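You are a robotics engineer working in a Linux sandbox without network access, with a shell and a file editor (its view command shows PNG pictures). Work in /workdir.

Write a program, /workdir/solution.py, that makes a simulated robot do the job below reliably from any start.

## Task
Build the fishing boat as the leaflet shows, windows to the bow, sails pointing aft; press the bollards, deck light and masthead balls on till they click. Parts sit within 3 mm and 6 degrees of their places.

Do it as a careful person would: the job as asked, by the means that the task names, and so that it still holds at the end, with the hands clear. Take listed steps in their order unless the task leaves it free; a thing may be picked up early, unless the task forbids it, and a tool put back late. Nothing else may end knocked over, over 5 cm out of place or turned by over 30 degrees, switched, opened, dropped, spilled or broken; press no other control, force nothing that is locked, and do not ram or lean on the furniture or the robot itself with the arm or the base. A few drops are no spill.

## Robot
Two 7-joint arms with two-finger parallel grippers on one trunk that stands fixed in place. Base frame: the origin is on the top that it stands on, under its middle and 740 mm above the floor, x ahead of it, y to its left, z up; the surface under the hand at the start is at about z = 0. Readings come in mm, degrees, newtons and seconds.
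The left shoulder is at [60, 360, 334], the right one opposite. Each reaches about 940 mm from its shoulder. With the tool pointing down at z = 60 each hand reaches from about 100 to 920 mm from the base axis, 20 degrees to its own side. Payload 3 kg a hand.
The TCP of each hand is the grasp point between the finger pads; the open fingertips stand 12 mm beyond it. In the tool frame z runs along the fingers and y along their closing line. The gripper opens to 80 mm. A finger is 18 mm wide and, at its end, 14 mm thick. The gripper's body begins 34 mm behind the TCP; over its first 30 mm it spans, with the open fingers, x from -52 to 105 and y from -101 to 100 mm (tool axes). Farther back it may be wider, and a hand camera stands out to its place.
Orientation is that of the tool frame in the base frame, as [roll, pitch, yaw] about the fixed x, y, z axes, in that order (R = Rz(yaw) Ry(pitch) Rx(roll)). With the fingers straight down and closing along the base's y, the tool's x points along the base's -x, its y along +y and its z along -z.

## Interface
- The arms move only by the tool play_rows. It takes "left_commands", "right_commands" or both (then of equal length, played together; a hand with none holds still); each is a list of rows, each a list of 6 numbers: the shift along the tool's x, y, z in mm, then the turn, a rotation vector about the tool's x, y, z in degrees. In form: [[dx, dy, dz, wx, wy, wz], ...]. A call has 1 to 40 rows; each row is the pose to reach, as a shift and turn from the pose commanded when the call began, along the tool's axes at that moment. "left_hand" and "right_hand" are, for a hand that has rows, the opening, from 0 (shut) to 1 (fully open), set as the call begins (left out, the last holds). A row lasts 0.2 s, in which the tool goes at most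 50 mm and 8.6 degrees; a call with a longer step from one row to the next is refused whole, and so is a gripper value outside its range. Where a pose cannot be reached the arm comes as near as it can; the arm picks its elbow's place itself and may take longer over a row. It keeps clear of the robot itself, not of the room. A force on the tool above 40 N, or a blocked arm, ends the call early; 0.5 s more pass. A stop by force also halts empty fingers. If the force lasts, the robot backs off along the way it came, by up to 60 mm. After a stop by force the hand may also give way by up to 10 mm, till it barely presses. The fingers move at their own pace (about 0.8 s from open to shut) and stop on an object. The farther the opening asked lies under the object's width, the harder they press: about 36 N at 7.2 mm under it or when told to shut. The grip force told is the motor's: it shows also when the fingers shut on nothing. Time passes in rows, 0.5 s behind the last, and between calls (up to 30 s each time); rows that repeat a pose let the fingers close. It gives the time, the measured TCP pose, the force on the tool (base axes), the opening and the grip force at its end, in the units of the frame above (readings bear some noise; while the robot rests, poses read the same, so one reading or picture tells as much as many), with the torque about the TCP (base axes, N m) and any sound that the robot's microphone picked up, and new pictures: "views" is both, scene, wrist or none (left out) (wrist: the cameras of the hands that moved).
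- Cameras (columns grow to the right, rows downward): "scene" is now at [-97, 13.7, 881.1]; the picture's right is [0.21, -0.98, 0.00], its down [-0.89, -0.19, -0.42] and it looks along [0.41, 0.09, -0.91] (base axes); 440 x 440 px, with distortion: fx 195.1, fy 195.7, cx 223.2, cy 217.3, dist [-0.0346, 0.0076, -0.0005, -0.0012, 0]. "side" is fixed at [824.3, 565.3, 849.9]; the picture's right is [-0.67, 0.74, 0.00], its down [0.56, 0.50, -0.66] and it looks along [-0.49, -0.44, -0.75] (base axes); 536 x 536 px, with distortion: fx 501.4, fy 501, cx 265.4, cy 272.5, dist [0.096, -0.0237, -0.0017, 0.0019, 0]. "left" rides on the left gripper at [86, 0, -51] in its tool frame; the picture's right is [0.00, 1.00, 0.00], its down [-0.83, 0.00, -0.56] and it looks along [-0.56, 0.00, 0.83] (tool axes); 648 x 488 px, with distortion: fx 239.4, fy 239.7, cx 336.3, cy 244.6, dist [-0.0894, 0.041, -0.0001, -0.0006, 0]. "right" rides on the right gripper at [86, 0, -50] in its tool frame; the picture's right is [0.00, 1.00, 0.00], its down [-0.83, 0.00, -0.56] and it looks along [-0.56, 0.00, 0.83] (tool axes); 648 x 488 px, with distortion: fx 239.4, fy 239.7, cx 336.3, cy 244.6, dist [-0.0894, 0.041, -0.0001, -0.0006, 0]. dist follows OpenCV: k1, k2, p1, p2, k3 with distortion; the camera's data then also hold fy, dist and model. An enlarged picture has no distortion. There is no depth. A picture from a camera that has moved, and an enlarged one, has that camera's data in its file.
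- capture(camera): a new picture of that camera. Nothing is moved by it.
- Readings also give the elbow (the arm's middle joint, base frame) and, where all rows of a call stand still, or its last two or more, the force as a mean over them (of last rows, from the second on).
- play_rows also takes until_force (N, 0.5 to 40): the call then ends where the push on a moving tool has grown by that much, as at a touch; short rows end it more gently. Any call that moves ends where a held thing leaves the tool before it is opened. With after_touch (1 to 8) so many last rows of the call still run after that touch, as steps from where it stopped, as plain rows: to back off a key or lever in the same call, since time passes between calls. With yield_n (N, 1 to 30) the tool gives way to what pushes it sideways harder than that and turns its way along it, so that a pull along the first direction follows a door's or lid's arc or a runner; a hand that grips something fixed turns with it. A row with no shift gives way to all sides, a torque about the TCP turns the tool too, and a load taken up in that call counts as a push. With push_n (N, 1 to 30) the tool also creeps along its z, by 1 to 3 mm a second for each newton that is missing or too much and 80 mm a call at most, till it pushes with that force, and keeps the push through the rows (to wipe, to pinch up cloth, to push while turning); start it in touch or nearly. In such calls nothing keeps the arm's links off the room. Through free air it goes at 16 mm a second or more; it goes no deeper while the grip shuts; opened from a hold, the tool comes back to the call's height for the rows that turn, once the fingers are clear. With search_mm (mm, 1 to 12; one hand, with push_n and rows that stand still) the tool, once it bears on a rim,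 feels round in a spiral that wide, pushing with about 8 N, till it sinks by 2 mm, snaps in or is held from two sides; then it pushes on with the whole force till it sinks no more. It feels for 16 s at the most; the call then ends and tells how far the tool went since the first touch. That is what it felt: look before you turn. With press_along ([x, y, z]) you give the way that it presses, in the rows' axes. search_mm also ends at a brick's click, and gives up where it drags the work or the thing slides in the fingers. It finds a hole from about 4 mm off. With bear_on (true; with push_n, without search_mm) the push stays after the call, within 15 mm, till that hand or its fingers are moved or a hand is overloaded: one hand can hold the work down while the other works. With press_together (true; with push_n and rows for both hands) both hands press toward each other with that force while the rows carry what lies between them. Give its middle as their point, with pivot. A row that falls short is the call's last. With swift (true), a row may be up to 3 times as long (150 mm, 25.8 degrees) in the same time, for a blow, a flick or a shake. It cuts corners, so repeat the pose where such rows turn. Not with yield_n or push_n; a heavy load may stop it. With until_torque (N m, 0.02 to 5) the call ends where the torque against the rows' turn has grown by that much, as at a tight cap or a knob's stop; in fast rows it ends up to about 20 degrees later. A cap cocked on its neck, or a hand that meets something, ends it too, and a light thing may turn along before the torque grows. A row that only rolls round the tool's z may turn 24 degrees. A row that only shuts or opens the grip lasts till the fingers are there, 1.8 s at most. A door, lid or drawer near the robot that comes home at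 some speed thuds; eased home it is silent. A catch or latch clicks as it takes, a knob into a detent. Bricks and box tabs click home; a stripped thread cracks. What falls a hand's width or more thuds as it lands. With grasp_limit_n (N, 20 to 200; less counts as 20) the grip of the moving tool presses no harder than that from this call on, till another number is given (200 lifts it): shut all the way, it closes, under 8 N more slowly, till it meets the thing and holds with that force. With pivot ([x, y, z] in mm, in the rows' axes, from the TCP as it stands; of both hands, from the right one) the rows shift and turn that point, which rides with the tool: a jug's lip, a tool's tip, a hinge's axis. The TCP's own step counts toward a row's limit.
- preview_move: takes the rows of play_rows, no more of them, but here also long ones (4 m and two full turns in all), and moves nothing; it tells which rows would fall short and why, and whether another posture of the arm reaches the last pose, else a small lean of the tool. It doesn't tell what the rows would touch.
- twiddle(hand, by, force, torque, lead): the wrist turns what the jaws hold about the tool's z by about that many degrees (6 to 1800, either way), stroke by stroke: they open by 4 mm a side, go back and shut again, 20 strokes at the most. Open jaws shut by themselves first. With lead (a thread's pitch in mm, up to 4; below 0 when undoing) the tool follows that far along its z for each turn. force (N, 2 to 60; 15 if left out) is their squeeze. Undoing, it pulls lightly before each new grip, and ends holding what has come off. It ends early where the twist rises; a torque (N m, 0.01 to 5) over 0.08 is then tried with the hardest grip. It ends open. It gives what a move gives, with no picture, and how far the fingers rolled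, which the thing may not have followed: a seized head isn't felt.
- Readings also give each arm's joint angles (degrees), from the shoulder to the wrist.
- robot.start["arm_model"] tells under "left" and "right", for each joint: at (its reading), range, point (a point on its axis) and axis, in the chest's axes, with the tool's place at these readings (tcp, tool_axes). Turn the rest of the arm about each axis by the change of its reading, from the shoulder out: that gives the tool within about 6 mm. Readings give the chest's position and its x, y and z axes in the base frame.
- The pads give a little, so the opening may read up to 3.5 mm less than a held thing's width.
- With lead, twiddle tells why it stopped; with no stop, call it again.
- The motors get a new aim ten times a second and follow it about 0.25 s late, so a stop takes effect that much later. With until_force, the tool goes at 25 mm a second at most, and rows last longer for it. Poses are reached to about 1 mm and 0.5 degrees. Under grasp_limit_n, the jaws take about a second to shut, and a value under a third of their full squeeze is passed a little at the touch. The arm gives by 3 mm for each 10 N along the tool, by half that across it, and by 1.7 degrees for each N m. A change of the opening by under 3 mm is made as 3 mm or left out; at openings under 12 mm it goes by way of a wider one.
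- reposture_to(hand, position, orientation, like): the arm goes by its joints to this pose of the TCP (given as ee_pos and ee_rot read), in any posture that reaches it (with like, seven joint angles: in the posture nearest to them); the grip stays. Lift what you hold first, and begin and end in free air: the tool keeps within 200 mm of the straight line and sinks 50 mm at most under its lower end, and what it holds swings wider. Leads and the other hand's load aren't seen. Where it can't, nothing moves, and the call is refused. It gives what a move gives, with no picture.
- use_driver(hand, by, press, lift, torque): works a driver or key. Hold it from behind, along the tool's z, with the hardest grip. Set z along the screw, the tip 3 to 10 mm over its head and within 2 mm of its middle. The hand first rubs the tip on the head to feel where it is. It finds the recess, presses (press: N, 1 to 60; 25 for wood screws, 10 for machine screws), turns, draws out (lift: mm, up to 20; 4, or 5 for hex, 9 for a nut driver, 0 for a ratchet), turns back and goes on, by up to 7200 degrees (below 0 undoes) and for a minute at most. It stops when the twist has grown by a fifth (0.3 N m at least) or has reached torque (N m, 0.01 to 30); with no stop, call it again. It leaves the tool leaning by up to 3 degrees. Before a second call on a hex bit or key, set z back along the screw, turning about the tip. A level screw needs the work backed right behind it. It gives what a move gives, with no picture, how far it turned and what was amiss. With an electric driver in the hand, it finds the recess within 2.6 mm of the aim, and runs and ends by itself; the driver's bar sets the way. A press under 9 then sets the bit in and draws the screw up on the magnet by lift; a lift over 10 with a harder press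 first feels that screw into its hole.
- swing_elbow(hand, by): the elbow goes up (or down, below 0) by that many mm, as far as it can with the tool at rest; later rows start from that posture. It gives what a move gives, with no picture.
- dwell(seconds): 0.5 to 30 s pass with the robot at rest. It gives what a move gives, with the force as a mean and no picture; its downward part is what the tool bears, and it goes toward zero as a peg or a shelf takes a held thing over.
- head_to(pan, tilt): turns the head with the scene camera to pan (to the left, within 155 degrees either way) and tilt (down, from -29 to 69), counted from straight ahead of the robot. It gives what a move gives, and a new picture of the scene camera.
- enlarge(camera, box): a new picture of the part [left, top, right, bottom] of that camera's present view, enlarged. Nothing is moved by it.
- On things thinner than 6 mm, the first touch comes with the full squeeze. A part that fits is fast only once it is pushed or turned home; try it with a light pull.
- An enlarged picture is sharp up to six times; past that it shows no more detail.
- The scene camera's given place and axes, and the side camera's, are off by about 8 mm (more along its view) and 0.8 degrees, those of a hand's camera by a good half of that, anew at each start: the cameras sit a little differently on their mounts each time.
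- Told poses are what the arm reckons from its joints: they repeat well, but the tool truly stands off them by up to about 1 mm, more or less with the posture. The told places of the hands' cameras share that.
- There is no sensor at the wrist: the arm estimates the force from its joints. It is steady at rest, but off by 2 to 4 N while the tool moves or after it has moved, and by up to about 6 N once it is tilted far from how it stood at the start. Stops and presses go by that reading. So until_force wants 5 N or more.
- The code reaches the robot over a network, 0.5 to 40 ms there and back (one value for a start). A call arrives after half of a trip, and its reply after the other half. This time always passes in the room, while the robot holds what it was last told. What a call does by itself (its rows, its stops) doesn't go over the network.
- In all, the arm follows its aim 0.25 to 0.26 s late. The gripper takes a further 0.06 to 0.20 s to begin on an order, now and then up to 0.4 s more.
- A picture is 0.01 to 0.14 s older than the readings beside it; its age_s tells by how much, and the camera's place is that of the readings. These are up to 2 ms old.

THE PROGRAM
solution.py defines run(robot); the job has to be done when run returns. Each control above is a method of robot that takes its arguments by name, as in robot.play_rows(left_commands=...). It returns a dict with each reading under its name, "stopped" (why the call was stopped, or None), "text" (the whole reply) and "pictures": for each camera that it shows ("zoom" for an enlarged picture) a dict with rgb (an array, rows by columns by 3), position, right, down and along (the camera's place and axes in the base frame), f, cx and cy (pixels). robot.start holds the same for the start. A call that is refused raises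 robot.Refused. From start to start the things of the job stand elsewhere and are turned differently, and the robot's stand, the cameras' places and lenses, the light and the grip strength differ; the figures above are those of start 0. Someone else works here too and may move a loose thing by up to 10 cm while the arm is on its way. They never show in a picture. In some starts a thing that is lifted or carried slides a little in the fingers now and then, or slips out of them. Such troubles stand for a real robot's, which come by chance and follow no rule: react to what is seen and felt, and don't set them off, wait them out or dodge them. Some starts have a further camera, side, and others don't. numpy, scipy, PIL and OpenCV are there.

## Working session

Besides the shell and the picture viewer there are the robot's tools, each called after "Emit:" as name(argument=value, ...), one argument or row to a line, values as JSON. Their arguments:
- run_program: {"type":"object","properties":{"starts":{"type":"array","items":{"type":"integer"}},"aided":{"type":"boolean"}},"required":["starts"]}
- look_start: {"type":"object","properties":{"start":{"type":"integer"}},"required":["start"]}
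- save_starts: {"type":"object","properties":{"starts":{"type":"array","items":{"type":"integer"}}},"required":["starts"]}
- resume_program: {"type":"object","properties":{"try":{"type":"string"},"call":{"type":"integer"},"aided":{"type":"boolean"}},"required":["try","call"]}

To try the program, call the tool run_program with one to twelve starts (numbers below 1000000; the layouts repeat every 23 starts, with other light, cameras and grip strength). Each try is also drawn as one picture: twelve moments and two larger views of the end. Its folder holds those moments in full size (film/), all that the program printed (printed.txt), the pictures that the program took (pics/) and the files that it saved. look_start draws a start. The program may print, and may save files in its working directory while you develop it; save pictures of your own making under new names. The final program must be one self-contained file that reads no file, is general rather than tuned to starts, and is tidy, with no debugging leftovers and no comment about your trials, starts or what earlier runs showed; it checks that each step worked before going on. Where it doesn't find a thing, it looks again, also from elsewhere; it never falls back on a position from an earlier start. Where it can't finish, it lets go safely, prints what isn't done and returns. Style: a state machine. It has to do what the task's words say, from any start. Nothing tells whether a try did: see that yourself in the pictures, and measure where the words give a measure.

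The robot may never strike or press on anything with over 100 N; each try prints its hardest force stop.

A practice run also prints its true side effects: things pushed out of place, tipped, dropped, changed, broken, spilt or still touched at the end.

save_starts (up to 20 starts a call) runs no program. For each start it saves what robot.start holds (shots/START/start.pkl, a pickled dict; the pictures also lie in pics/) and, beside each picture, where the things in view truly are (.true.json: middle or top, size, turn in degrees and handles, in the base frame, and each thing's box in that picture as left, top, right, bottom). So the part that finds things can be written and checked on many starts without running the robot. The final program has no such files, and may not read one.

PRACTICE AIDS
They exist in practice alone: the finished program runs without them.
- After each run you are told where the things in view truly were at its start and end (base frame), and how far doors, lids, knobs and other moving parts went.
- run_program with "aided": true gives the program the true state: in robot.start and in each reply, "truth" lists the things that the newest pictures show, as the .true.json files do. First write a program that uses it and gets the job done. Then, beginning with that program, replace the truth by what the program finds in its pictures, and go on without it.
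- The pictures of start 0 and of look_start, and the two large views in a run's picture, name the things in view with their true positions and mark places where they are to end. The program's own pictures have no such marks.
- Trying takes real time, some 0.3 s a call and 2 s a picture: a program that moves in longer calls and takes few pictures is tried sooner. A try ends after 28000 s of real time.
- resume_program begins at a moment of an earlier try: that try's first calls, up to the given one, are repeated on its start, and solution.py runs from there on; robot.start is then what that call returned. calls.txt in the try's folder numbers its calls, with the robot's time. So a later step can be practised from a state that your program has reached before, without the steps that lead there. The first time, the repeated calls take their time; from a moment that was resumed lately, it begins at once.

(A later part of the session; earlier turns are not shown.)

```bash
cd /workdir && cat dev/seg.sh; cat dev/tt.py | head -20; bash dev/seg.sh 46_1012 590 660 | cut -c1-220 | head -90
```

```text
#!/bin/bash
# seg.sh RUN_START from to : compact log lines between two call numbers
d=$(ls -d /workdir/runs/$(printf %03d ${1%_*})_start${1#*_}); python3 - "$d/log.txt" $2 $3 "$4" <<'PY'
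import sys,re
f,a,b,pat=sys.argv[1],int(sys.argv[2]),int(sys.argv[3]),sys.argv[4]
for l in open(f):
    m=re.match(r'\s*\[(\d+)\]',l)
    if m and a<=int(m[1])<=b and not re.search('examine|ringed|find:|track:|settle',l) and (not pat or re.search(pat,l)):
        l=re.sub(r'-?0\.0\b(?!\d)','0',l); l=re.sub(r'\s+',' ',l).replace('until_force','uf').replace('-0. ','0 ').replace(' 0. ',' 0 '); l=re.sub(r' \d+\.\ds ?$','',l)
        print(l.strip()[:175])
PY
# tt.py RUN from to "name"... : changes of the true poses over the run (exact names), at most 14 lines
exec(open('/workdir/dev/ev.py').read())
for run in runs(A[0]):
    seen=[]; out=[]
    for c in calls_of(run):
        if int(A[1])<=c[0]<=int(A[2]) and isinstance(c[3],dict) and c[3].get('truth'):
            for t in c[3]['truth']:
                if t['name'] in A[3:]:
                    key=np.r_[t['centre'],(t.get('tilt') or 0)/2]
                    if not any(n==t['name'] and np.abs(k-key).max()<3 for n,k in seen[-6:]):
                        seen.append((t['name'],key)); out.append(f"{c[0]} {t['name'][:8]} {np.int_(t['centre']).tolist()} y{t.get('yaw'):.0f} t{t.get('tilt')}")
    _print(run,' | '.join(out[-14:]))
[590] l rows1 [ 3.4 0 -0.1 0 0. 0 ] -> [292.4, 83.5, 139.4] F [-1.0, -0.3, 2.6] w 15.2 25.4
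[590] == let_go deck light t=798 m318
[591] l rows1 [0. 0 0. 0 0. 0.] left_hand=0.29 -> [292.6, 83.4, 138.5] F [-0.4, -0.8, -0.7] w 23.1 0
[592] l rows4 [46.9 0.1 -1.8 0 0. 0 ] -> [291.7, 84.1, 185.6] F [-0.1, -2.1, -4.6] w 23.1 0
[592] == check deck light t=801 m318
[592] == plan red side lamp t=801 m318
[592] transfer: left cost 8.8 (pick 6.5 place 2.3) w13/25 grip [-1. 0 15.2] tilt 15 slant 15/15 q [ 46. 20. -69. 161. 23. 10. 61.] -> [ 49. -13. -6. 155. 16. 47. -133.] z 143 
[592] == approach red side lamp t=801 m318
[597] l rows1 [0. 0 0. 0 0. 0.] left_hand=0.31 -> [362.3, 591.8, 90.6] F [0.5, -0.6, 0.2] w 26.1 0.1
[599] find_again: (361.85 592.60 -0.00 | yaw 0 lean 0)
[599] == take red side lamp t=810 m318
[600] l rows4 [10.5 0.1 38.5 0.2 -0.2 -0.1] uf=10 -> [361.9, 591.6, 50] F [-0.5, -0.2, 0.3] w 26.1 0.2
[601] triangulate: 2 (361.83 593.05 -0.45 | yaw 105.0 lean 0) [11.19, -0.01, 48.83]
[602] l rows7 [ 8.3 -0.1 33.8 -0.2 -0.2 0.1] uf=10 -> [362.1, 592.5, 15.1] F [-0.2, -0.4, 1.4] w 26.1 0
[603] triangulate: 3 (361.86 593.09 -0.45 | yaw 105.0 lean 0) [3.54, 0.09, 14.64]
[604] l rows1 [0. 0 0. 0 0. 0.] left_hand=0 -> [361.3, 592.3, 16.2] F [0, -0.6, -0.4] w 11.9 24.3
[605] l rows7 [-19.8 0.2 -71.2 0 0. 0 ] -> [360.8, 592.6, 89.6] F [0, -0.8, -0.4] w 11.9 25.2
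[605] == carry red side lamp t=818 m318
[609] measure_grip: [0, 0, -0.1, 0, 0, 0] share 0.56 0.56 part (306.50 83.01 177.80 | yaw -164.8 lean 0.3)
[609] == sight red side lamp t=826 m318
[611] measure_seat: (306.05 82.91 127.85 | yaw -89.8 lean 0) hull (285.52 40.00 -0.18 | yaw -89.7 lean 0)
[611] == aim red side lamp t=826 m318
[612] l rows6 [10.1 -0.1 38.9 0 -0.3 0 ] uf=14 -> [306.3, 83.1, 152.8] F [-0.4, -0.7, 1.8] w 12.2 25.1
[613] measure_grip: [0, -0.1, 0, 0, 0, 0] share 0.67 0.67 part (305.85 83.23 137.02 | yaw -164.8 lean 0.3)
[613] == set_on red side lamp t=828 m318
[614] l rows5 [1.7 0 6.4 0 0. 0 ] uf=7 -> [306.7, 83.3, 146.6] F [0.1, -1.2, 0.6] w 12.2 25.3
[615] l rows1 [0.4 0.1 1.3 0 0. 0 ] -> [306.7, 83.3, 145.6] F [0.1, -1.0, 0.8] w 12.2 25.0
[616] l rows1 [0.4 0.1 1.3 0 0. 0 ] -> [306.6, 83.4, 143.8] F [0, -0.9, 0.5] w 12.2 24.5
[617] l rows1 [0 0 0 0 0. 0.] -> [306.7, 83.4, 143.8] F [-0.1, -0.9, 0.5] w 12.2 24.9
[618] measure_grip: [0, -0.1, 0, 0, 0, 0] share 0.70 0.68 part (306.31 83.25 128.29 | yaw -164.8 lean 0.3)
[619] l rows1 [-0.1 0 -0.3 0 0. 0 ] uf=7 -> [306.7, 83.4, 143.8] F [0, -0.9, 0.5] w 12.2 24.9
[619] == let_go red side lamp t=833 m318
[620] l rows1 [0. 0 0. 0 0. 0.] left_hand=0.25 -> [306.7, 83.4, 143.8] F [-0.1, -0.9, 0.5] w 20.1 0.1
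[621] l rows5 [-12.9 -0.2 -47.6 0 0. 0 ] -> [306.4, 83.8, 192.9] F [-0.3, -0.6, -2.5] w 20.1 0
[621] == check red side lamp t=836 m318
[622] measure_fitted: 1 cover 0.97 share 0.91 off [-0.38, 0.71, 0.09] [0, 0, 0]
[622] == plan green side lamp t=836 m318
[622] transfer: left cost 4.5 (pick 2.3 place 2.2) w13/25 grip [0 0 14.5] tilt 0 slant 0/0 q [-28. 1. 0 164. 0 14. -73.] -> [ 54. -21. 0 165. 0 37. -141.] z 142 idle 0
[622] == approach green side lamp t=836 m318
[626] l rows1 [0. 0 0. 0 0. 0.] left_hand=0.31 -> [372.3, 525.9, 89.6] F [1.2, 0.7, 1.9] w 25.1 0
[628] find_again: (372.34 527.89 0.00 | yaw 0 lean 0)
[628] == take green side lamp t=843 m318
[629] l rows4 [ 1.5 1.4 40.1 0.1 0.3 0 ] uf=10 -> [372.1, 528.2, 49.2] F [-1.0, -0.8, 1.8] w 25.1 0.1
[630] triangulate: 2 (372.34 527.91 -0.01 | yaw 135.0 lean 0) [-0.51, 0.2, 48.87]
[631] l rows7 [-0.5 0.2 34.4 0 -0.2 0 ] uf=10 -> [372.5, 527.9, 14.6] F [-0.7, -0.5, 1.0] w 25.1 0.1
[632] triangulate: 3 (371.94 527.44 -0.26 | yaw 135.0 lean 0) [0.05, -0.75, 14.73]
[633] l rows1 [0. 0 0. 0 0. 0.] left_hand=0 -> [372.6, 528.0, 14.7] F [-0.8, -0.4, 1.4] w 11.9 25.0
[634] l rows7 [ 0.1 -0.1 -74.9 0 0. 0 ] -> [372.5, 527.8, 90.1] F [0.4, 0.3, -0.8] w 11.9 25.2
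[634] == carry green side lamp t=850 m318
[637] measure_grip: [0, 0, 0, 0, 0, 0] share 0.64 0.66 part (264.46 83.17 176.99 | yaw -14.7 lean 0.2)
[637] == sight green side lamp t=854 m318
[639] measure_seat: (265.48 83.04 127.56 | yaw -89.7 lean 0.1) hull (285.96 40.42 -0.44 | yaw -89.7 lean 0.1)
[639] == aim green side lamp t=854 m318
[640] l rows5 [ 0.6 0.2 39.5 -0.1 -0.2 0 ] uf=14 -> [265.2, 82.8, 152.8] F [0, 0.4, 1.5] w 11.9 24.8
[641] measure_grip: [0, 0, 0, 0, 0, 0] share 0.72 0.72 part (265.45 82.50 137.45 | yaw -14.5 lean 0.3)
[641] == set_on green side lamp t=857 m318
[642] l rows5 [ 0 0 7.4 0 0. 0 ] uf=7 -> [265.2, 82.2, 148.7] F [-0.3, -0.2, 1.6] w 11.9 25.6 stopped in row 5 (left hand): the force on the tool changed by as much as was ask
[643] l rows1 [0 0.1 1.4 0 0. 0 ] -> [265.2, 82.2, 148.6] F [-0.5, 0.2, 3.5] w 11.9 25.1
[644] l rows1 [-0.1 0 1.4 0 0. 0 ] -> [265.2, 82.1, 148.5] F [-1.2, 1.0, 6.6] w 11.9 24.7
[645] l rows1 [-0.2 0 1.4 0 0. 0 ] -> [265.2, 81.9, 148.2] F [-2.5, 2.4, 11.9] w 11.9 24.8
[646] l rows1 [-0.4 -0.2 1.4 0 0. 0 ] -> [264.8, 83.1, 142.7] F [1.2, -0.6, 1.5] w 11.9 24.5
[647] l rows1 [0. 0 0. 0 0. 0.] -> [264.8, 83.1, 142.9] F [1.2, -0.5, 1.4] w 11.9 25.5
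[648] measure_grip: [0, 0, 0.1, 0, 0, 0] share 0.67 0.63 part (265.05 83.10 127.92 | yaw -14.6 lean 0.3)
[649] l rows1 [0 0 -0.5 0 0. 0 ] uf=7 -> [264.8, 83.0, 143.0] F [1.2, -0.6, 1.4] w 11.9 25.2
[649] == let_go green side lamp t=864 m318
[650] l rows1 [0. 0 0. 0 0. 0.] left_hand=0.25 -> [264.8, 83.1, 143.6] F [1.3, -0.9, 0.5] w 20.1 0.1
[651] l rows5 [ -0.3 0 -48.2 0 0. 0 ] -> [264.4, 82.6, 191.4] F [0.5, -0.7, -0.5] w 20.1 0.1
[651] == check green side lamp t=866 m318
[652] measure_fitted: 1 cover 0.62 share 0.76 off [-1.83, 0.23, -0.03] [1.0, 0, 0]
[652] == plan fore mast t=866 m318
[652] transfer: left cost 2.4 (pick 2.0 place 0.4) w10/22 grip [ 0 0. 116.] tilt 0 slant 0/0 q [ 18. -6. 3. 147. 0 39. -38.] -> [ 64. -3. -3. 139. 0 44. -13.] z 177 idle 0
[652] == approach fore mast t=866 m318
[654] l rows1 [0. 0 0. 0 0. 0.] left_hand=0.28 -> [474.7, 205.5, 203.0] F [-0.8, -0.7, 0] w 23.1 0.1
[656] identify: [324.1 207.8 12. ] r20 STRANGER
[657] find_again: (475.21 205.06 12.01 | yaw -87.8 lean 0.2)
[657] == take fore mast t=871 m318
[658] l rows4 [-0.3 0.1 39.8 -0.2 -0.2 -0.1] uf=10 -> [475.0, 205.2, 163.7] F [1.5, -0.6, 1.1] w 23.1 0.1
[659] triangulate: 2 (475.15 205.22 12.00 | yaw -57.8 lean 0.1) [0.32, -0.59, 151.42]
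[660] l rows8 [ 0.3 -0.3 35.4 0.2 0 -0.1] uf=10 -> [474.9, 205.4, 128.1] F [0.8, -0.3, 0.5] w 23.1 0.1
```

```bash
cd /workdir && python3 dev/tt.py 46_1012 540 680 "cabin roof" "red side lamp" "green side lamp" | cut -c1-200 | head -70
```

```text
46_1012 608 red side [306, 83, 186] y89 t0 | 609 cabin ro [285, 83, 128] y-90 t0 | 612 red side [306, 83, 146] y89 t0 | 612 green si [371, 528, 9] y-174 t0 | 614 red side [306, 83, 140] y89 t0 | 616 r
```

```bash
cd /workdir && cat > dev/r7.py <<'EOF'
# roof pose over the lamp steps, truth
exec(open('/workdir/dev/ev.py').read())
for spec in A:
    run,a,b=spec.split(':'); last=None
    for c in calls_of(run):
        if int(a)<=c[0]<=int(b) and isinstance(c[3],dict) and c[3].get('truth'):
            T={t['name']:t for t in c[3]['truth']}
            s=' '.join(f"{n[:5]} {np.round(T[n]['centre'],1).tolist()} y{T[n]['yaw']:.1f} t{T[n].get('tilt')}" for n in ('cabin roof','red side lamp','green side lamp') if n in T and T[n]['centre'][2]>100)
            if s!=last: _print(run,c[0],s); last=s
EOF
python3 dev/r7.py 46_1012:600:700 46_211:470:530 | cut -c1-200; bash dev/seg.sh 46_211 495 520 | cut -c1-160; sed -n 1,237p src/h_hand.py | sed -n '/def glide/,$p'
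```

```text
46_1012 600 cabin [285.0, 83.0, 128.0] y-90.0 t0
46_1012 606 cabin [285.0, 83.0, 128.0] y-90.0 t0 red s [523.0, 518.0, 139.0] y-29.0 t12
46_1012 607 cabin [285.0, 83.0, 128.0] y-90.0 t0 red s [305.0, 83.0, 307.0] y89.0 t1
46_1012 608 cabin [285.0, 83.0, 128.0] y-90.0 t0 red s [306.0, 83.0, 186.0] y89.0 t0
46_1012 609 cabin [285.0, 83.0, 128.0] y-90.0 t0 red s [306.0, 83.0, 187.0] y89.0 t0
46_1012 612 cabin [285.0, 83.0, 128.0] y-90.0 t0 red s [306.0, 83.0, 146.0] y89.0 t0
46_1012 614 cabin [285.0, 83.0, 128.0] y-90.0 t0 red s [306.0, 83.0, 140.0] y89.0 t0
46_1012 615 cabin [285.0, 83.0, 128.0] y-90.0 t0 red s [306.0, 83.0, 139.0] y89.0 t0
46_1012 616 cabin [285.0, 83.0, 128.0] y-90.0 t0 red s [306.0, 83.0, 137.0] y89.0 t0
46_1012 635 cabin [285.0, 83.0, 128.0] y-90.0 t0 red s [306.0, 83.0, 137.0] y89.0 t0 green [431.0, 345.0, 249.0] y136.0 t7
46_1012 636 cabin [285.0, 83.0, 128.0] y-90.0 t0 red s [306.0, 83.0, 137.0] y89.0 t0 green [264.0, 83.0, 186.0] y34.0 t0
46_1012 637 cabin [285.0, 83.0, 128.0] y-90.0 t0 red s [306.0, 83.0, 137.0] y89.0 t0 green [265.0, 83.0, 186.0] y34.0 t0
46_1012 640 cabin [285.0, 83.0, 128.0] y-90.0 t0 red s [306.0, 83.0, 137.0] y89.0 t0 green [265.0, 83.0, 147.0] y34.0 t0
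46_1012 642 cabin [285.0, 83.0, 128.0] y-90.0 t0 red s [306.0, 83.0, 137.0] y89.0 t0 green [265.0, 82.0, 142.0] y34.0 t0
46_1012 644 cabin [285.0, 83.0, 127.0] y-89.0 t0 red s [306.0, 83.0, 137.0] y90.0 t0 green [265.0, 82.0, 142.0] y34.0 t0
46_1012 645 cabin [286.0, 83.0, 127.0] y-89.0 t0 red s [306.0, 83.0, 137.0] y90.0 t0 green [265.0, 82.0, 142.0] y34.0 t1
46_1012 646 cabin [285.0, 83.0, 128.0] y-89.0 t0 red s [306.0, 84.0, 137.0] y90.0 t0 green [265.0, 83.0, 137.0] y33.0 t1
46_1012 650 cabin [285.0, 83.0, 128.0] y-95.0 t0 red s [306.0, 81.0, 137.0] y83.0 t0 green [265.0, 85.0, 137.0] y31.0 t0
46_211 470 cabin [234.0, 60.0, 128.0] y77.0 t0
46_211 486 cabin [234.0, 60.0, 128.0] y77.0 t0 red s [472.0, 28.0, 309.0] y-55.0 t28
46_211 487 cabin [234.0, 60.0, 128.0] y77.0 t0
46_211 503 cabin [234.0, 60.0, 128.0] y77.0 t0 red s [254.0, 55.0, 187.0] y7.0 t1
46_211 506 cabin [234.0, 60.0, 128.0] y77.0 t0 red s [254.0, 56.0, 187.0] y7.0 t1
46_211 507 cabin [234.0, 60.0, 128.0] y77.0 t0 red s [253.0, 56.0, 146.0] y7.0 t0
46_211 509 cabin [234.0, 60.0, 128.0] y77.0 t0 red s [253.0, 57.0, 146.0] y7.0 t1
46_211 511 cabin [234.0, 60.0, 128.0] y77.0 t0 red s [254.0, 57.0, 146.0] y7.0 t1
46_211 513 cabin [234.0, 61.0, 128.0] y78.0 t0 red s [254.0, 56.0, 139.0] y7.0 t1
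46_211 514 cabin [234.0, 61.0, 128.0] y78.0 t0 red s [254.0, 56.0, 137.0] y7.0 t1
46_211 515 cabin [233.0, 60.0, 128.0] y71.0 t0 red s [253.0, 53.0, 137.0] y11.0 t0
[496] find_again: (400.65 -109.97 -0.00 | yaw 0 lean 0)
[496] == take red side lamp t=720 m298
[497] r rows4 [ 0.3 0.5 40. 0.2 -0.1 -0.2] uf=10 -> [400.2, -110.2, 49.7] F [-0.2, 0.6, 0.7] w 25.1 0.1
[498] triangulate: 2 (400.70 -109.90 0.24 | yaw -150 lean 0) [0.45, 0.07, 49.58]
[499] r rows8 [ 0.5 0 35.1 -0.1 -0.2 0.2] uf=10 -> [400.2, -109.8, 14.4] F [-0.1, -0.4, -0.3] w 25.1 0.2
[500] triangulate: 3 (400.74 -109.81 0.54 | yaw -150 lean 0) [0.51, 0.41, 14.04]
[501] r rows1 [0. 0 0. 0 0. 0.] right_hand=0 -> [400.3, -110, 14.4] F [-0.4, -0.4, -0.2] w 12.0 30.6
[502] r rows7 [ -0.5 -0.4 -75.1 0 0. 0 ] -> [400, -109.4, 88.9] F [-1.0, -0.4, -0.7] w 12.0 30.2
[502] == carry red side lamp t=728 m298
[504] measure_grip: [0, 0, 0.1, 0, 0, 0] share 0.78 0.78 part (254.01 55.47 179.00 | yaw -178.2 lean 0.2)
[504] == sight red side lamp t=730 m298
[506] measure_seat: (253.88 56.92 128.04 | yaw -103.1 lean 0) hull (223.84 19.62 0.07 | yaw -103.3 lean 0)
[506] == aim red side lamp t=730 m298
[507] r rows6 [-0.4 -0.4 40.9 0 -0.2 0 ] uf=14 -> [252.9, 56.0, 152.0] F [0.7, 0.5, 0.1] w 12.0 31.3
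[508] measure_grip: [0, -0.1, 0, 0, 0, 0] share 0.82 0.82 part (253.44 56.21 138.04 | yaw -178.7 lean 0.3)
[509] r rows1 [ 0.4 -0.7 0 0 0.3 0 ] uf=14 -> [253.0, 57.0, 151.9] F [0.7, 0.2, 0.2] w 12.0 31.0
[510] measure_grip: [0, -0.1, 0, 0, 0, 0] share 0.86 0.86 part (253.20 57.44 137.96 | yaw -178.6 lean 0.2)
[511] r rows1 [ 0.7 0.5 -0.1 0 -0.2 0 ] uf=14 -> [253.9, 56.9, 151.8] F [1.2, 0.4, 0.4] w 12.0 31.0
[512] measure_grip: [0, 0, 0, 0, 0, 0] share 0.77 0.77 part (254.51 57.37 137.95 | yaw -178.6 lean 0.2)
[512] == set_on red side lamp t=735 m298
[513] r rows5 [0 0 7.4 0 0. 0 ] uf=7 -> [254.0, 56.6, 144.6] F [0.6, 0, -0.7] w 12.0 30.8
[514] r rows1 [0 0 1.8 0 0. 0 ] uf=7 -> [253.8, 56.5, 142.6] F [0.3, 0.4, -0.7] w 12.0 31.2
[514] == let_go red side lamp t=737 m298
[515] r rows1 [0. 0 0. 0 0. 0.] right_hand=0.25 -> [253.9, 56.5, 142.5] F [0.4, 0.2, -0.7] w 19.9 0.1
[516] r rows5 [ 0.2 0.1 -50.4 0 0. 0 ] -> [254.1, 56.0, 193.4] F [-1.0, 0.4, 0.4] w 19.9 0.1
[516] == check red side lamp t=740 m298
[517] measure_fitted: 1 cover 0.96 share 0.71 off [2.55, -0.2, -0.04] [1.0, 2.0, 0]
[517] == plan green side lamp t=740 m298
[517] transfer: right cost 6.4 (pick 5.5 place 0.8) w13/25 grip [ 1. 0 15.2] tilt 15 slant 15/15 q [ 55. 43. 17. 91. -10. 62. -165.] -> [ 69. -2. -3. 143. 22. 4
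[517] == approach green side lamp t=740 m298
[520] r rows1 [0. 0 0. 0 0. 0.] right_hand=0.31 -> [288.6, 237.6, 90.1] F [-1.2, 0.5, 0.9] w 25.1 0
    def glide(self, goal, step=20.0, opening=None, **options):
        """Goes in a straight line, `step` mm a row; tells whether it arrived."""
        stopped = self.play(self.rows(goal, step), opening, **options)["stopped"]
        return gap(self.pose, goal) < (2 if stopped else 5)

    def grope(self, goal, step, force):
        """Glides till it arrives or gets no farther, since a light force also shows now and then in free air."""
        for _ in range(4):
            start = self.pose
            if self.glide(goal, step, until_force=force) or gap(start, self.pose) < 2:
                break

    def dive(self, lean=0.0):
        """Notes from where it is going down among things."""
        self.way_out, self.lean = self.pose[2, 3], lean

    def grasp(self, part, pose, hold):
        """Shuts the fingers on a part that lies at that pose; tells whether they hold something of its width."""
        if hold["dip"]:
            self.glide(raised(self.pose, -hold["dip"]), 1, until_force=5)
        astray = six_of(inverse(pose @ hold["stance"]) @ self.pose)
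        self.play(STANDSTILL, 0)
        if not -4.5 < self.opening - hold["width"] < 3:
            return False
        self.grip = self.first_grip = hold["grip"] @ nudge(astray * [1, 0, 1, 0, 1, 0])
        self.load, self.held_width, self.clicked = part, self.opening, False
        self.stand(self.pose)
        return True

    def still_holds(self):
        """Lets the fingers shut after a slip; tells whether the part has only twisted between them."""
        self.held_width = 0.0
        self.play(STANDSTILL, 0)
        self.held_width = self.opening
        return self.opening > 1.2

    def release(self, opening):
        self.load = None
        self.play(STANDSTILL, opening)

    def let_go(self, opening, pose, parent=None):
        """Leaves the held part at that pose, and goes straight up to the height that it came from."""
        self.load.put(pose, parent)
        self.release(opening)
        self.withdraw()

    def withdraw(self, **options):
        """Goes straight up out from among things; tells whether it got there."""
        rise = self.way_out - self.pose[2, 3]
        free = rise < 1 or self.glide(raised(self.pose, rise, self.lean), 12, **options)
        self.way_out = -np.inf
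        return free

    def tare(self):
        """Notes what the force reads after a free move downwards."""
        self.idle_force = self.force

    def jog(self, shift):
        """Moves the aim by a shift in the base frame; tells whether the robot stopped, and gave way, instead."""
        return self.play([[*(shift @ self.pose[:3, :3]), 0.0, 0.0, 0.0]])["stopped"]

    def press(self, force, travel):
        """Pushes down by small steps till it hears a click, reaches that force or has sunk that far; then eases off.

        It gives way to the sideways force that comes from the arm's bending.
        """
        start = aim = self.pose[2, 3]
        for _ in range(26):
            push = self.force - self.idle_force
            if self.clicked or push[2] > force or start - self.pose[2, 3] > travel:
                break
            if self.jog([*(0.15 * push[:2]), -PRESS_STEP]):
                return
            aim -= PRESS_STEP
        self.jog(0.8 * max(self.pose[2, 3] - aim, 0) * UP)

    def look(self, points=None, margin=0.0):
        """A picture: the camera's whole view, or the part of it that shows base-frame points with a margin."""
        if points is None:
            picture = self.call("capture", camera=self.name)["pictures"][self.name]
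        else:
            whole, points = View(self.lens), np.atleast_2d(points)
            whole.pose = self.pose @ self.mount @ self.correction
            ways = circle(1, 0, count=4) @ whole.pose[:3, :3].T
            pixels = whole.project(np.r_[(points[:, None] + margin * ways).reshape(-1, 3),
                                         points.mean(0) + NARROWEST_VIEW * ways])
            size = whole.size * np.clip(np.max(np.ptp(pixels, axis=0) / whole.size), 1 / 6, 1)
            corner = np.clip((pixels.min(0) + pixels.max(0) - size) / 2, 0, whole.size - size)
            box = np.r_[corner, corner + size].round().astype(int).tolist()
            picture = self.call("enlarge", camera=self.name, box=box)["pictures"]["zoom"]
        view = View(picture, self.correction)
        view.tool = view.told @ inverse(self.mount)
        view.robot = [self.world.beads(self.arm, False), self.world.beads(self.world.other(self.arm)),
                      (PALM, view.tool), *((FINGER, view.tool @ pose) for pose in finger_poses(self.opening))]
        self.stand(view.tool)
        return view.balance(self.green)
```

```bash
cd /workdir && cat > dev/r8.py <<'EOF'
# the roof's yaw from the lamps' check views
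exec(open('/workdir/dev/ev.py').read())
import re
ims=[]
for run in runs(*A):
    if not os.path.exists(rundir(run)+'/events.pkl'): continue
    L=open(rundir(run)+'/log.txt').read()
    for m in re.finditer(r'\[(\d+)\] == check (red|green) side lamp',L):
        call=int(m[1])+1
        try: e=at(run,call)
        except StopIteration: continue
        b,h,v=stage(e); W=b.world; roof=W.parts[CABIN_ROOF]
        v.screens=W.screens([roof,*W.clutter])
        T={t['name']:t for t in truth_at(run,call)}
        if 'cabin roof' not in T: continue
        true=wrap(T['cabin roof']['yaw']-yaw_of(W.hull.pose),180)
        out=[]
        p,s=refine([v],roof.shape,roof.pose,(0.5,0.5,0.3,0.1,0.1,2),(10,7,5,3,2,2)); out+=[wrap(yaw_of(inverse(W.hull.pose)@p),180),s]
        p=search(v,roof.shape,[roof.pose@frame(yaw=y) for y in span(12,1)],grid(span(1.2,.4),span(1.2,.4),[0.]))
        p,s=refine([v],roof.shape,p,(0.5,0.5,0.3,0.1,0.1,2)); out+=[wrap(yaw_of(inverse(W.hull.pose)@p),180),s]
        _print(run,call,m[2],f'true {true:.1f} known {wrap(yaw_of(roof.local),180):.1f}',np.round(out,2))
        if abs(true)>3 or abs(out[2]-true)>1.5: ims.append(crop(v,roof.shape,[p],400,f'{run}:{call}'))
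if ims: sheet(ims[:6],3)
EOF
python3 dev/r8.py 46 44 2>&1 | tail -50
```

```text
46_1012 622 red true -0.3 known -0.1 [-0.   0.7  0.   0.6]
46_1012 652 green true -5.3 known -0.1 [-1.4  0.1 -5.2  1. ]
46_1015 499 red true -0.5 known -0.2 [-0.1  0.8 -0.2  0.8]
46_1015 710 green true 0.4 known -0.5 [-0.1  0.7 -0.1  0.7]
46_1018 455 red true 0.5 known 0.2 [0.6 0.8 0.5 0.8]
46_208 546 red true -1.0 known -0.3 [-0.6  0.8 -0.6  0.8]
46_208 572 green true -1.0 known -0.6 [-0.6  0.7 -1.1  0.7]
46_209 471 red true -0.4 known -0.3 [-0.1  1.   0.   1. ]
46_209 504 green true 0.7 known -0.5 [0.6 0.7 0.8 0.7]
46_211 517 red true -5.7 known 0.2 [-4.4  0.5 -5.6  0.6]
46_211 599 green true -5.4 known -5.4 [-5.2  0.6 -4.9  0.6]
46_214 520 red true -1.8 known -1.2 [-2.   0.7 -2.   0.9]
46_216 498 red true 0.2 known 0.8 [0.7 0.8 0.7 0.9]
46_216 523 green true 0.4 known 0.5 [0.8 0.7 0.8 0.6]
46_218 498 red true 0.0 known -0.1 [0.2 0.9 0.2 0.9]
46_218 530 green true 0.2 known 0.3 [-0.2  0.7 -0.2  0.7]
46_220 482 red true 0.2 known 0.1 [0.1 0.7 0.2 0.7]
46_220 510 green true -0.0 known 0.2 [0.2 0.8 0.1 0.7]
46_225 431 red true -1.0 known 0.1 [-0.6  0.7 -0.6  0.7]
46_225 464 green true -1.1 known -0.7 [-0.5  0.7 -0.5  0.7]
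```

```bash
cd /workdir && cat dev/mkopt.py; sed -n '/^def run/,$p' dev/tail.py; grep -n "def seat" -A12 src/f_world.py; grep -n "def seats" -A16 src/g_plan.py;  grep -n "def fitting" -A14 src/g_plan.py
```

```text
# mkopt.py RUN_START call [extra lines]: writes dev/opt.py for a resume at that snapshot
import sys,json,glob
n,c=sys.argv[1],int(sys.argv[2]); d=glob.glob(f'/workdir/runs/{int(n.split("_")[0]):03d}_start{n.split("_")[1]}')[0]
s=[x for x in map(json.loads,open(d+'/snaps.jsonl')) if x['call']==c][0]
open('/workdir/dev/opt.py','w').write(f"OPT['resume']={s!r}\n"+'\n'.join(sys.argv[3:])+'\n')
def run(robot):
    global REC,LOG,EV
    REC=Rec(robot); t0=time.time()
    if REC.f: LOG=open('log.txt','w'); EV=open('events.pkl','wb')
    if OPT.get('resume'):
        REC.start=dict(robot.start); REC.start.update({k:v for k,v in robot.dwell(seconds=0.5).items() if k!='pictures'})
        REC.start['pictures']={c:robot.capture(camera=c)['pictures'][c] for c in('scene','left','right')}; REC._dump('start',{},REC.start)
    b=G['B']=Builder(REC)
    if OPT.get('only'): b.todo=[s for s in STEPS if s.name in OPT['only']]
    if OPT.get('drops'):
        rng=np.random.default_rng(int(abs(robot.start['pictures']['scene']['rgb'].sum()))%100000+OPT.get('seed',0))
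        for group in OPT['drops']:
            DROPS[str(rng.choice(group))]=['lift',rng.uniform(35,75)] if rng.random()<OPT.get('lift',0.5) else ['carry',int(rng.integers(1,3))]
        say('DROPS',DROPS)
    try:
        if OPT.get('resume'):
            d=OPT['resume']; by=restore(b.world,d); REC.n=d['call']
            for h in b.hands.values():
                e=d['hands'][h.name]; h.correction,h.mount,h.green=(np.array(e[k]) for k in('correction','mount','green'))
                if e['load']: h.load,h.grip=by[e['load']],np.array(e['grip'])
            b.scout.strangers=[(np.array(p),r) for p,r in d['strangers']]; b.scout.head_correction=np.array(d['head']); b.uncalibrated=[]; b.scout.bare=np.unpackbits(np.frombuffer(bytes.fromhex(d['bare']),np.uint8))[:len(b.scout.bare)]>0; b.overview=b.scout.head_view(robot.start['pictures']['scene']) if 'scene' in robot.start['pictures'] else None
            b.todo=[s for s in STEPS if s.name not in d['done']]
            b.run(State.SURVEY)
        else: b.run()
    except Exception:
        if hasattr(type(robot),'offline'): raise
        print(traceback.format_exc()); NOTES.append('CRASH '+traceback.format_exc()[-300:])
    say('END sim %.0f real %.0f cpu %.0f'%(REC.t,time.time()-t0,time.process_time()))
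    _print('left',len(b.todo),'real %.0f'%(time.time()-t0),'|',len(NOTES),'; '.join(NOTES[-4:]))
84:    def seat(self, step):
85-        """Where a step's part is to sit: on the hull, or on the part that carries it."""
86-        if step.on is None or self.parts[step.on].parent is not self.hull:
87-            return self.hull.pose @ frame(step.seat)
88-        return self.parts[step.on].pose @ frame(np.subtract(step.seat, step.on.seat))
89-
90-    def floors(self):
91-        """The things on which a part may come to lie, with the heights of their tops."""
92-        boxes = [(part, step.seat[2] + step.kind.grippable[1]) for step, part in self.parts.items()
93-                 if part.parent is self.hull and len(step.kind.widths) == 2]
94-        return [(self.hull, DECK), (self.rack, RACK_TOP), *boxes]
95-
96-    def other(self, arm):
267:    def seats(self, step):
268-        """The targets on the boat for a step. A sail may first go on its mast turned, to be taken anew from there."""
269-        turns = likenesses(step.kind)
270-        detours = np.zeros(len(turns))
271-        if step.kind.swivels and self.world.parts[step].parent is not self.world.hull:
272-            turns, detours = [frame(yaw=yaw) for yaw in (0, 50, -50, 100, -100, 150, -150)], [0, *[DETOUR] * 6]
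273-        early = np.repeat(np.array(step.early, float), len(turns))
274-        poses = np.tile(self.world.hull.pose @ frame(step.seat) @ turns, (len(step.early), 1, 1))
275-        return Targets(raised(poses, early), early / 12 + np.tile(detours, len(step.early)),
276-                       np.maximum(step.slide + HOVER - early, 50))
277-
278-    def free_spots(self, part, bare):
279-        """The targets on the table, out of the bare points, that leave the most room to take the part again."""
280-        world = self.world
281-        bare = bare[world.on_table(bare, 90) & (bare[:, 0] > 120)]
282-        away = np.linalg.norm(bare[:, :2] - part.pose[:2, 3], axis=1)
283-        low = world.clearance(bare + 10 * UP, part.shape.radius + 50, [part]) - part.shape.radius
382:    def fitting(self, step):
383-        """The cheapest transfer that puts a step's part on the boat, in its place or fit to be set straight."""
384-        part, targets, hull = self.world.parts[step], self.seats(step), self.world.hull
385-        while True:
386-            transfer = self.transfer(part, targets)
387-            if transfer is None or targets.costs[transfer.place.index] < DETOUR:
388-                return transfer
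389-            turned = targets.poses[transfer.place.index]
390-            with self.world.supposing({part: (turned, hull)}):
391-                if self.fitting(step):
392-                    return transfer
393-            targets.costs[targets.poses[:, :3, 0] @ turned[:3, 0] > 0.99] = np.inf
394-
395-    def ahead(self, todo, step):
396-        """The world as it will be when that step's turn has come."""
```

```bash
cd /workdir && python3 dev/n18.py 46_208:427 46_208:435 46_208:437 46_208:439 46_208:444 46_208:546 && bash dev/seg.sh 46_208 425 450 'identify|find_again|triang|measure' | cut -c1-150; grep -E '^\s*\[(427|435)\].*examine' runs/046_start208/log.txt | cut -c1-200
```

```text
[427] identify: [489.6 -74.5 12. ] r13
[428] identify: [328.3 30.3 132. ] r23 STRANGER
[435] find_again: (490.01 -73.03 0.00 | yaw 0 lean 0)
[437] triangulate: 2 (489.95 -73.11 0.11 | yaw 45.0 lean 0) [-0.19, 0.24, 49.24]
[439] triangulate: 3 (489.83 -73.17 0.27 | yaw 45.0 lean 0) [0.25, 0.53, 14.0]
[444] measure_grip: [0, 0, 0.1, 0, 0, 0] share 0.48 0.45 part (307.18 23.89 177.93 | yaw 14.1 lean 0.3)
[446] measure_seat: (307.76 24.80 127.52 | yaw 89.0 lean 0) hull (329.40 67.40 -0.42 | yaw 89.0 lean 0)
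[448] measure_grip: [0, 0, 0, 0, 0, 0] share 0.51 0.51 part (308.15 24.89 137.45 | yaw 14.2 lean 0.4)
[427]   examine: red side lamp (490.74 -76.65 -0.00 | yaw 0.0 lean 0.0) cover 0.83 share 0.75 1.1s
[435]   examine: red side lamp (490.01 -73.03 0.00 | yaw -0.0 lean 0.0) cover 0.87 share 0.75 1.0s
```

View /workdir/v/a.png

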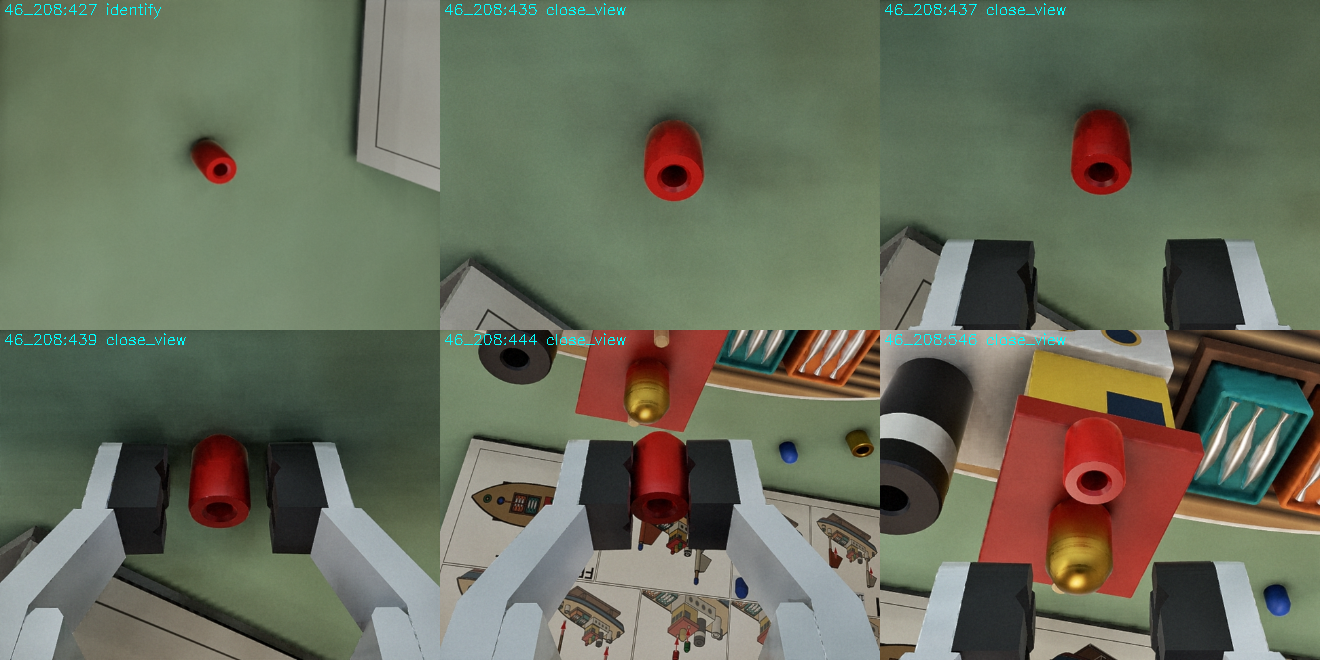

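```bash
cd /workdir && cat > dev/u9.py <<'EOF'
# scores of each rest for small round parts at find_again looks
exec(open('/workdir/dev/ev.py').read())
import re
from multiprocessing import Pool
jobs=[]
for run in runs(*A):
    if not os.path.exists(rundir(run)+'/events.pkl'): continue
    L=open(rundir(run)+'/log.txt').read()
    for m in re.finditer(r'\[(\d+)\]\s+find_again: \(([-\d.]+) ([-\d.]+) ([-\d.]+)',L):
        jobs.append((run,int(m[1]),np.array([float(m[k]) for k in (2,3,4)])))
def job(j):
    run,call,p=j
    try: e=at(run,call)
    except StopIteration: return
    b,h,v=stage(e); W=b.world
    step=min((s for s in STEPS if W.parts[s].pose is not None),key=lambda s:np.linalg.norm(W.parts[s].pose[:3,3]-p)); part=W.parts[step]; k=step.kind
    if k.period or k.shape.radius>=20 or k.flips is not () and len(k.flips) or part.parent is not None: return
    v.screens=W.screens([part,*W.clutter])
    T=[t for t in truth_at(run,call) if np.linalg.norm(np.array(t['centre'])-p)<18]
    ss=[examine(v,k,carry(part.pose,part.shape.middle),12,[r]) for r in k.rests]
    return f"{run}:{call} {step.name[:12]:12s} tilt {T[0].get('tilt') if T else '?':>3} "+' '.join(f"{lean_of(s.pose):3.0f}:{s.cover:.2f}/{s.share:.2f}" for s in sorted(ss,key=lambda s:lean_of(s.pose)))
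with Pool(2) as P: out=[o for o in P.map(job,jobs) if o]
for o in sorted(out,key=lambda o:o.split(' ',1)[1]): _print(o)
EOF
time python3 dev/u9.py 46_208 46_209 46_211 46_216 46_218 46_220 46_225 46_1015 2>&1 | tail -80
```

```text
46_211:779 aft masthead tilt   ?   0:0.93/0.95  90:0.87/0.40 157:0.90/0.40 180:0.85/0.40
46_208:806 aft masthead tilt   ?   0:0.94/0.81  90:0.83/0.38 157:0.89/0.37 180:0.85/0.36
46_220:705 aft masthead tilt   ?   0:0.94/0.93  90:0.91/0.53 157:0.90/0.40 180:0.86/0.35
46_211:382 deck light   tilt   0   0:0.82/0.75  90:0.67/0.36 157:0.89/0.41 180:0.78/0.49
46_1015:389 deck light   tilt  90   0:0.55/0.31  90:0.87/0.90 157:0.63/0.29 180:0.55/0.30
46_211:361 deck light   tilt  90   0:0.69/0.31  90:0.90/0.92 157:0.86/0.41 180:0.72/0.32
46_218:446 deck light   tilt  90   0:0.72/0.47  90:0.90/0.91 157:0.87/0.41 180:0.78/0.42
46_220:380 deck light   tilt  90   0:0.73/0.57  90:0.88/0.90 157:0.86/0.44 180:0.79/0.38
46_1015:369 deck light   tilt  90   0:0.76/0.33  90:0.85/0.71 157:0.84/0.36 180:0.75/0.33
46_209:371 deck light   tilt  90   0:0.86/0.36  90:0.91/0.95 157:0.86/0.40 180:0.90/0.31
46_216:426 deck light   tilt  90   0:0.86/0.39  90:0.91/0.77 157:0.87/0.35 180:0.91/0.28
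46_225:367 deck light   tilt  90   0:0.86/0.41  90:0.89/0.91 157:0.86/0.40 180:0.90/0.31
46_208:371 deck light   tilt  90   0:0.86/0.41  90:0.90/0.81 157:0.86/0.41 180:0.91/0.39
46_1015:408 deck light   tilt  90   0:0.87/0.46  90:0.90/0.93 157:0.86/0.40 180:0.92/0.31
46_208:751 fore masthea tilt   ?   0:0.84/0.36  90:0.92/0.70 157:0.89/0.48 180:0.86/0.41
46_216:786 fore masthea tilt   ?   0:0.84/0.62  90:0.94/0.58 157:0.87/0.35 180:0.89/0.33
46_218:606 fore masthea tilt   ?   0:0.84/0.90  90:0.82/0.81 157:0.84/0.53 180:0.78/0.51
46_216:796 fore masthea tilt   ?   0:0.85/0.64  90:0.94/0.57 157:0.90/0.40 180:0.89/0.32
46_216:791 fore masthea tilt   ?   0:0.87/0.34  90:0.91/0.86 157:0.91/0.44 180:0.88/0.37
46_216:688 fore masthea tilt   ?   0:0.90/0.57  90:0.92/0.75 157:0.87/0.50 180:0.88/0.32
46_225:637 fore masthea tilt   ?   0:0.90/0.85  90:0.85/0.42 157:0.89/0.50 180:0.82/0.35
46_211:746 fore masthea tilt   ?   0:0.90/0.87  90:0.82/0.42 157:0.89/0.44 180:0.84/0.44
46_218:804 fore masthea tilt   ?   0:0.91/0.85  90:0.82/0.42 157:0.91/0.45 180:0.82/0.44
46_209:676 fore masthea tilt   ?   0:0.91/0.88  90:0.83/0.37 157:0.90/0.48 180:0.83/0.35
46_216:669 fore masthea tilt   ?   0:0.92/0.85  90:0.83/0.36 157:0.87/0.46 180:0.84/0.34
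46_225:655 fore masthea tilt   ?   0:0.93/0.58  90:0.95/0.54 157:0.88/0.40 180:0.91/0.28
46_208:728 fore masthea tilt   ?   0:0.93/0.80  90:0.86/0.44 157:0.88/0.46 180:0.85/0.37
46_220:675 fore masthea tilt   ?   0:0.94/0.82  90:0.91/0.52 157:0.87/0.43 180:0.85/0.39
46_209:657 fore masthea tilt   ?   0:0.94/0.85  90:0.87/0.38 157:0.88/0.41 180:0.85/0.35
46_208:771 fore masthea tilt   ?   0:0.94/0.91  90:0.88/0.42 157:0.86/0.44 180:0.86/0.34
46_1015:754 fore masthea tilt   ?   0:0.95/0.91  90:0.87/0.35 157:0.89/0.44 180:0.85/0.36
46_211:581 green side l tilt   0   0:0.71/0.72  90:0.65/0.39 180:0.68/0.37
46_211:523 green side l tilt   0   0:0.89/0.83  90:0.86/0.46 180:0.82/0.35
46_1015:674 green side l tilt   0   0:0.89/0.90  90:0.65/0.34 180:0.87/0.57
46_209:480 green side l tilt   0   0:0.90/0.76  90:0.81/0.48 180:0.84/0.46
46_216:505 green side l tilt   0   0:0.91/0.75  90:0.76/0.40 180:0.85/0.37
46_208:553 green side l tilt   0   0:0.92/0.73  90:0.79/0.34 180:0.85/0.42
46_225:441 green side l tilt   0   0:0.92/0.75  90:0.80/0.43 180:0.86/0.45
46_220:491 green side l tilt   0   0:0.92/0.84  90:0.89/0.52 180:0.87/0.37
46_218:502 green side l tilt   0   0:0.93/0.71  90:0.83/0.44 180:0.87/0.37
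46_1015:692 green side l tilt   0   0:0.93/0.77  90:0.83/0.30 180:0.87/0.39
46_211:543 green side l tilt  90   0:0.55/0.44  90:0.93/0.80 180:0.55/0.39
46_211:563 green side l tilt  90   0:0.82/0.47  90:0.89/0.74 180:0.84/0.29
46_216:161 port bollard tilt   ?   0:0.79/0.82  86:0.75/0.32 157:0.80/0.30 180:0.72/0.29
46_220:96 port bollard tilt   ?   0:0.80/0.82  86:0.77/0.38 157:0.79/0.37 180:0.74/0.33
46_220:86 port bollard tilt   ?   0:0.80/0.87  86:0.77/0.34 157:0.76/0.33 180:0.74/0.26
46_218:88 port bollard tilt   ?   0:0.83/0.90  85:0.79/0.33 157:0.78/0.29 180:0.77/0.26
46_211:84 port bollard tilt   ?   0:0.84/0.79  85:0.80/0.36 157:0.77/0.32 180:0.76/0.30
46_208:94 port bollard tilt   ?   0:0.84/0.88  86:0.79/0.39 157:0.76/0.35 180:0.77/0.34
46_225:89 port bollard tilt   ?   0:0.87/0.80  85:0.81/0.39 157:0.75/0.35 180:0.78/0.33
46_1015:83 port bollard tilt   ?   0:0.87/0.81  85:0.87/0.46 157:0.76/0.27 180:0.80/0.33
46_209:91 port bollard tilt   ?   0:0.87/0.87  85:0.87/0.40 157:0.78/0.31 180:0.80/0.23
46_209:408 red side lam tilt   0   0:0.78/0.80  90:0.66/0.41 180:0.73/0.57
46_208:411 red side lam tilt   0   0:0.81/0.68  90:0.67/0.31 180:0.75/0.53
46_1015:482 red side lam tilt   0   0:0.83/0.82  90:0.76/0.54 180:0.78/0.48
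46_211:449 red side lam tilt   0   0:0.83/0.92  90:0.65/0.31 180:0.79/0.51
46_211:424 red side lam tilt   0   0:0.83/0.92  90:0.65/0.33 180:0.79/0.49
46_211:496 red side lam tilt   0   0:0.84/0.79  90:0.75/0.45 180:0.78/0.42
46_211:436 red side lam tilt   0   0:0.84/0.88  90:0.65/0.31 180:0.79/0.49
46_211:418 red side lam tilt   0   0:0.84/0.91  90:0.66/0.26 180:0.79/0.56
46_211:463 red side lam tilt   0   0:0.84/0.92  90:0.64/0.40 180:0.78/0.44
46_225:404 red side lam tilt   0   0:0.85/0.82  90:0.75/0.40 180:0.79/0.49
46_218:481 red side lam tilt   0   0:0.87/0.81  90:0.77/0.50 180:0.80/0.46
46_211:479 red side lam tilt   0   0:0.87/0.90  90:0.86/0.55 180:0.81/0.37
46_216:481 red side lam tilt   0   0:0.88/0.73  90:0.78/0.43 180:0.81/0.29
46_209:453 red side lam tilt   0   0:0.88/0.77  90:0.79/0.31 180:0.81/0.36
46_220:416 red side lam tilt   0   0:0.91/0.88  90:0.87/0.49 180:0.85/0.41
46_220:440 red side lam tilt  90   0:0.66/0.36  90:0.88/0.62 180:0.66/0.25
46_220:444 red side lam tilt  90   0:0.68/0.24  90:0.89/0.54 180:0.70/0.28
46_220:463 red side lam tilt  90   0:0.82/0.48  90:0.94/0.82 180:0.86/0.32
46_209:431 red side lam tilt  90   0:0.88/0.46  90:0.92/0.85 180:0.89/0.38
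46_208:435 red side lam tilt 159   0:0.87/0.75  90:0.77/0.38 180:0.82/0.53
46_220:151 starboard bo tilt   ?   0:0.73/0.83  86:0.66/0.29 157:0.94/0.36 180:0.69/0.36
46_1015:119 starboard bo tilt   ?   0:0.74/0.74  85:0.68/0.32 157:0.80/0.40 180:0.68/0.29
46_218:122 starboard bo tilt   ?   0:0.74/0.81  86:0.69/0.32 157:0.71/0.39 180:0.65/0.25
46_225:118 starboard bo tilt   ?   0:0.76/0.81  85:0.72/0.34 157:0.83/0.33 180:0.69/0.32
46_216:194 starboard bo tilt   ?   0:0.77/0.81  85:0.67/0.25 157:0.90/0.35 180:0.76/0.27
46_208:123 starboard bo tilt   ?   0:0.82/0.77  86:0.78/0.37 157:0.77/0.35 180:0.74/0.36
46_209:116 starboard bo tilt   ?   0:0.82/0.81  86:0.75/0.33 157:0.78/0.39 180:0.74/0.29
46_211:137 starboard bo tilt   ?   0:0.84/0.74  86:0.80/0.32 157:0.75/0.32 180:0.76/0.32
real	1m35.171s
user	2m52.866s
sys	0m1.751s
```

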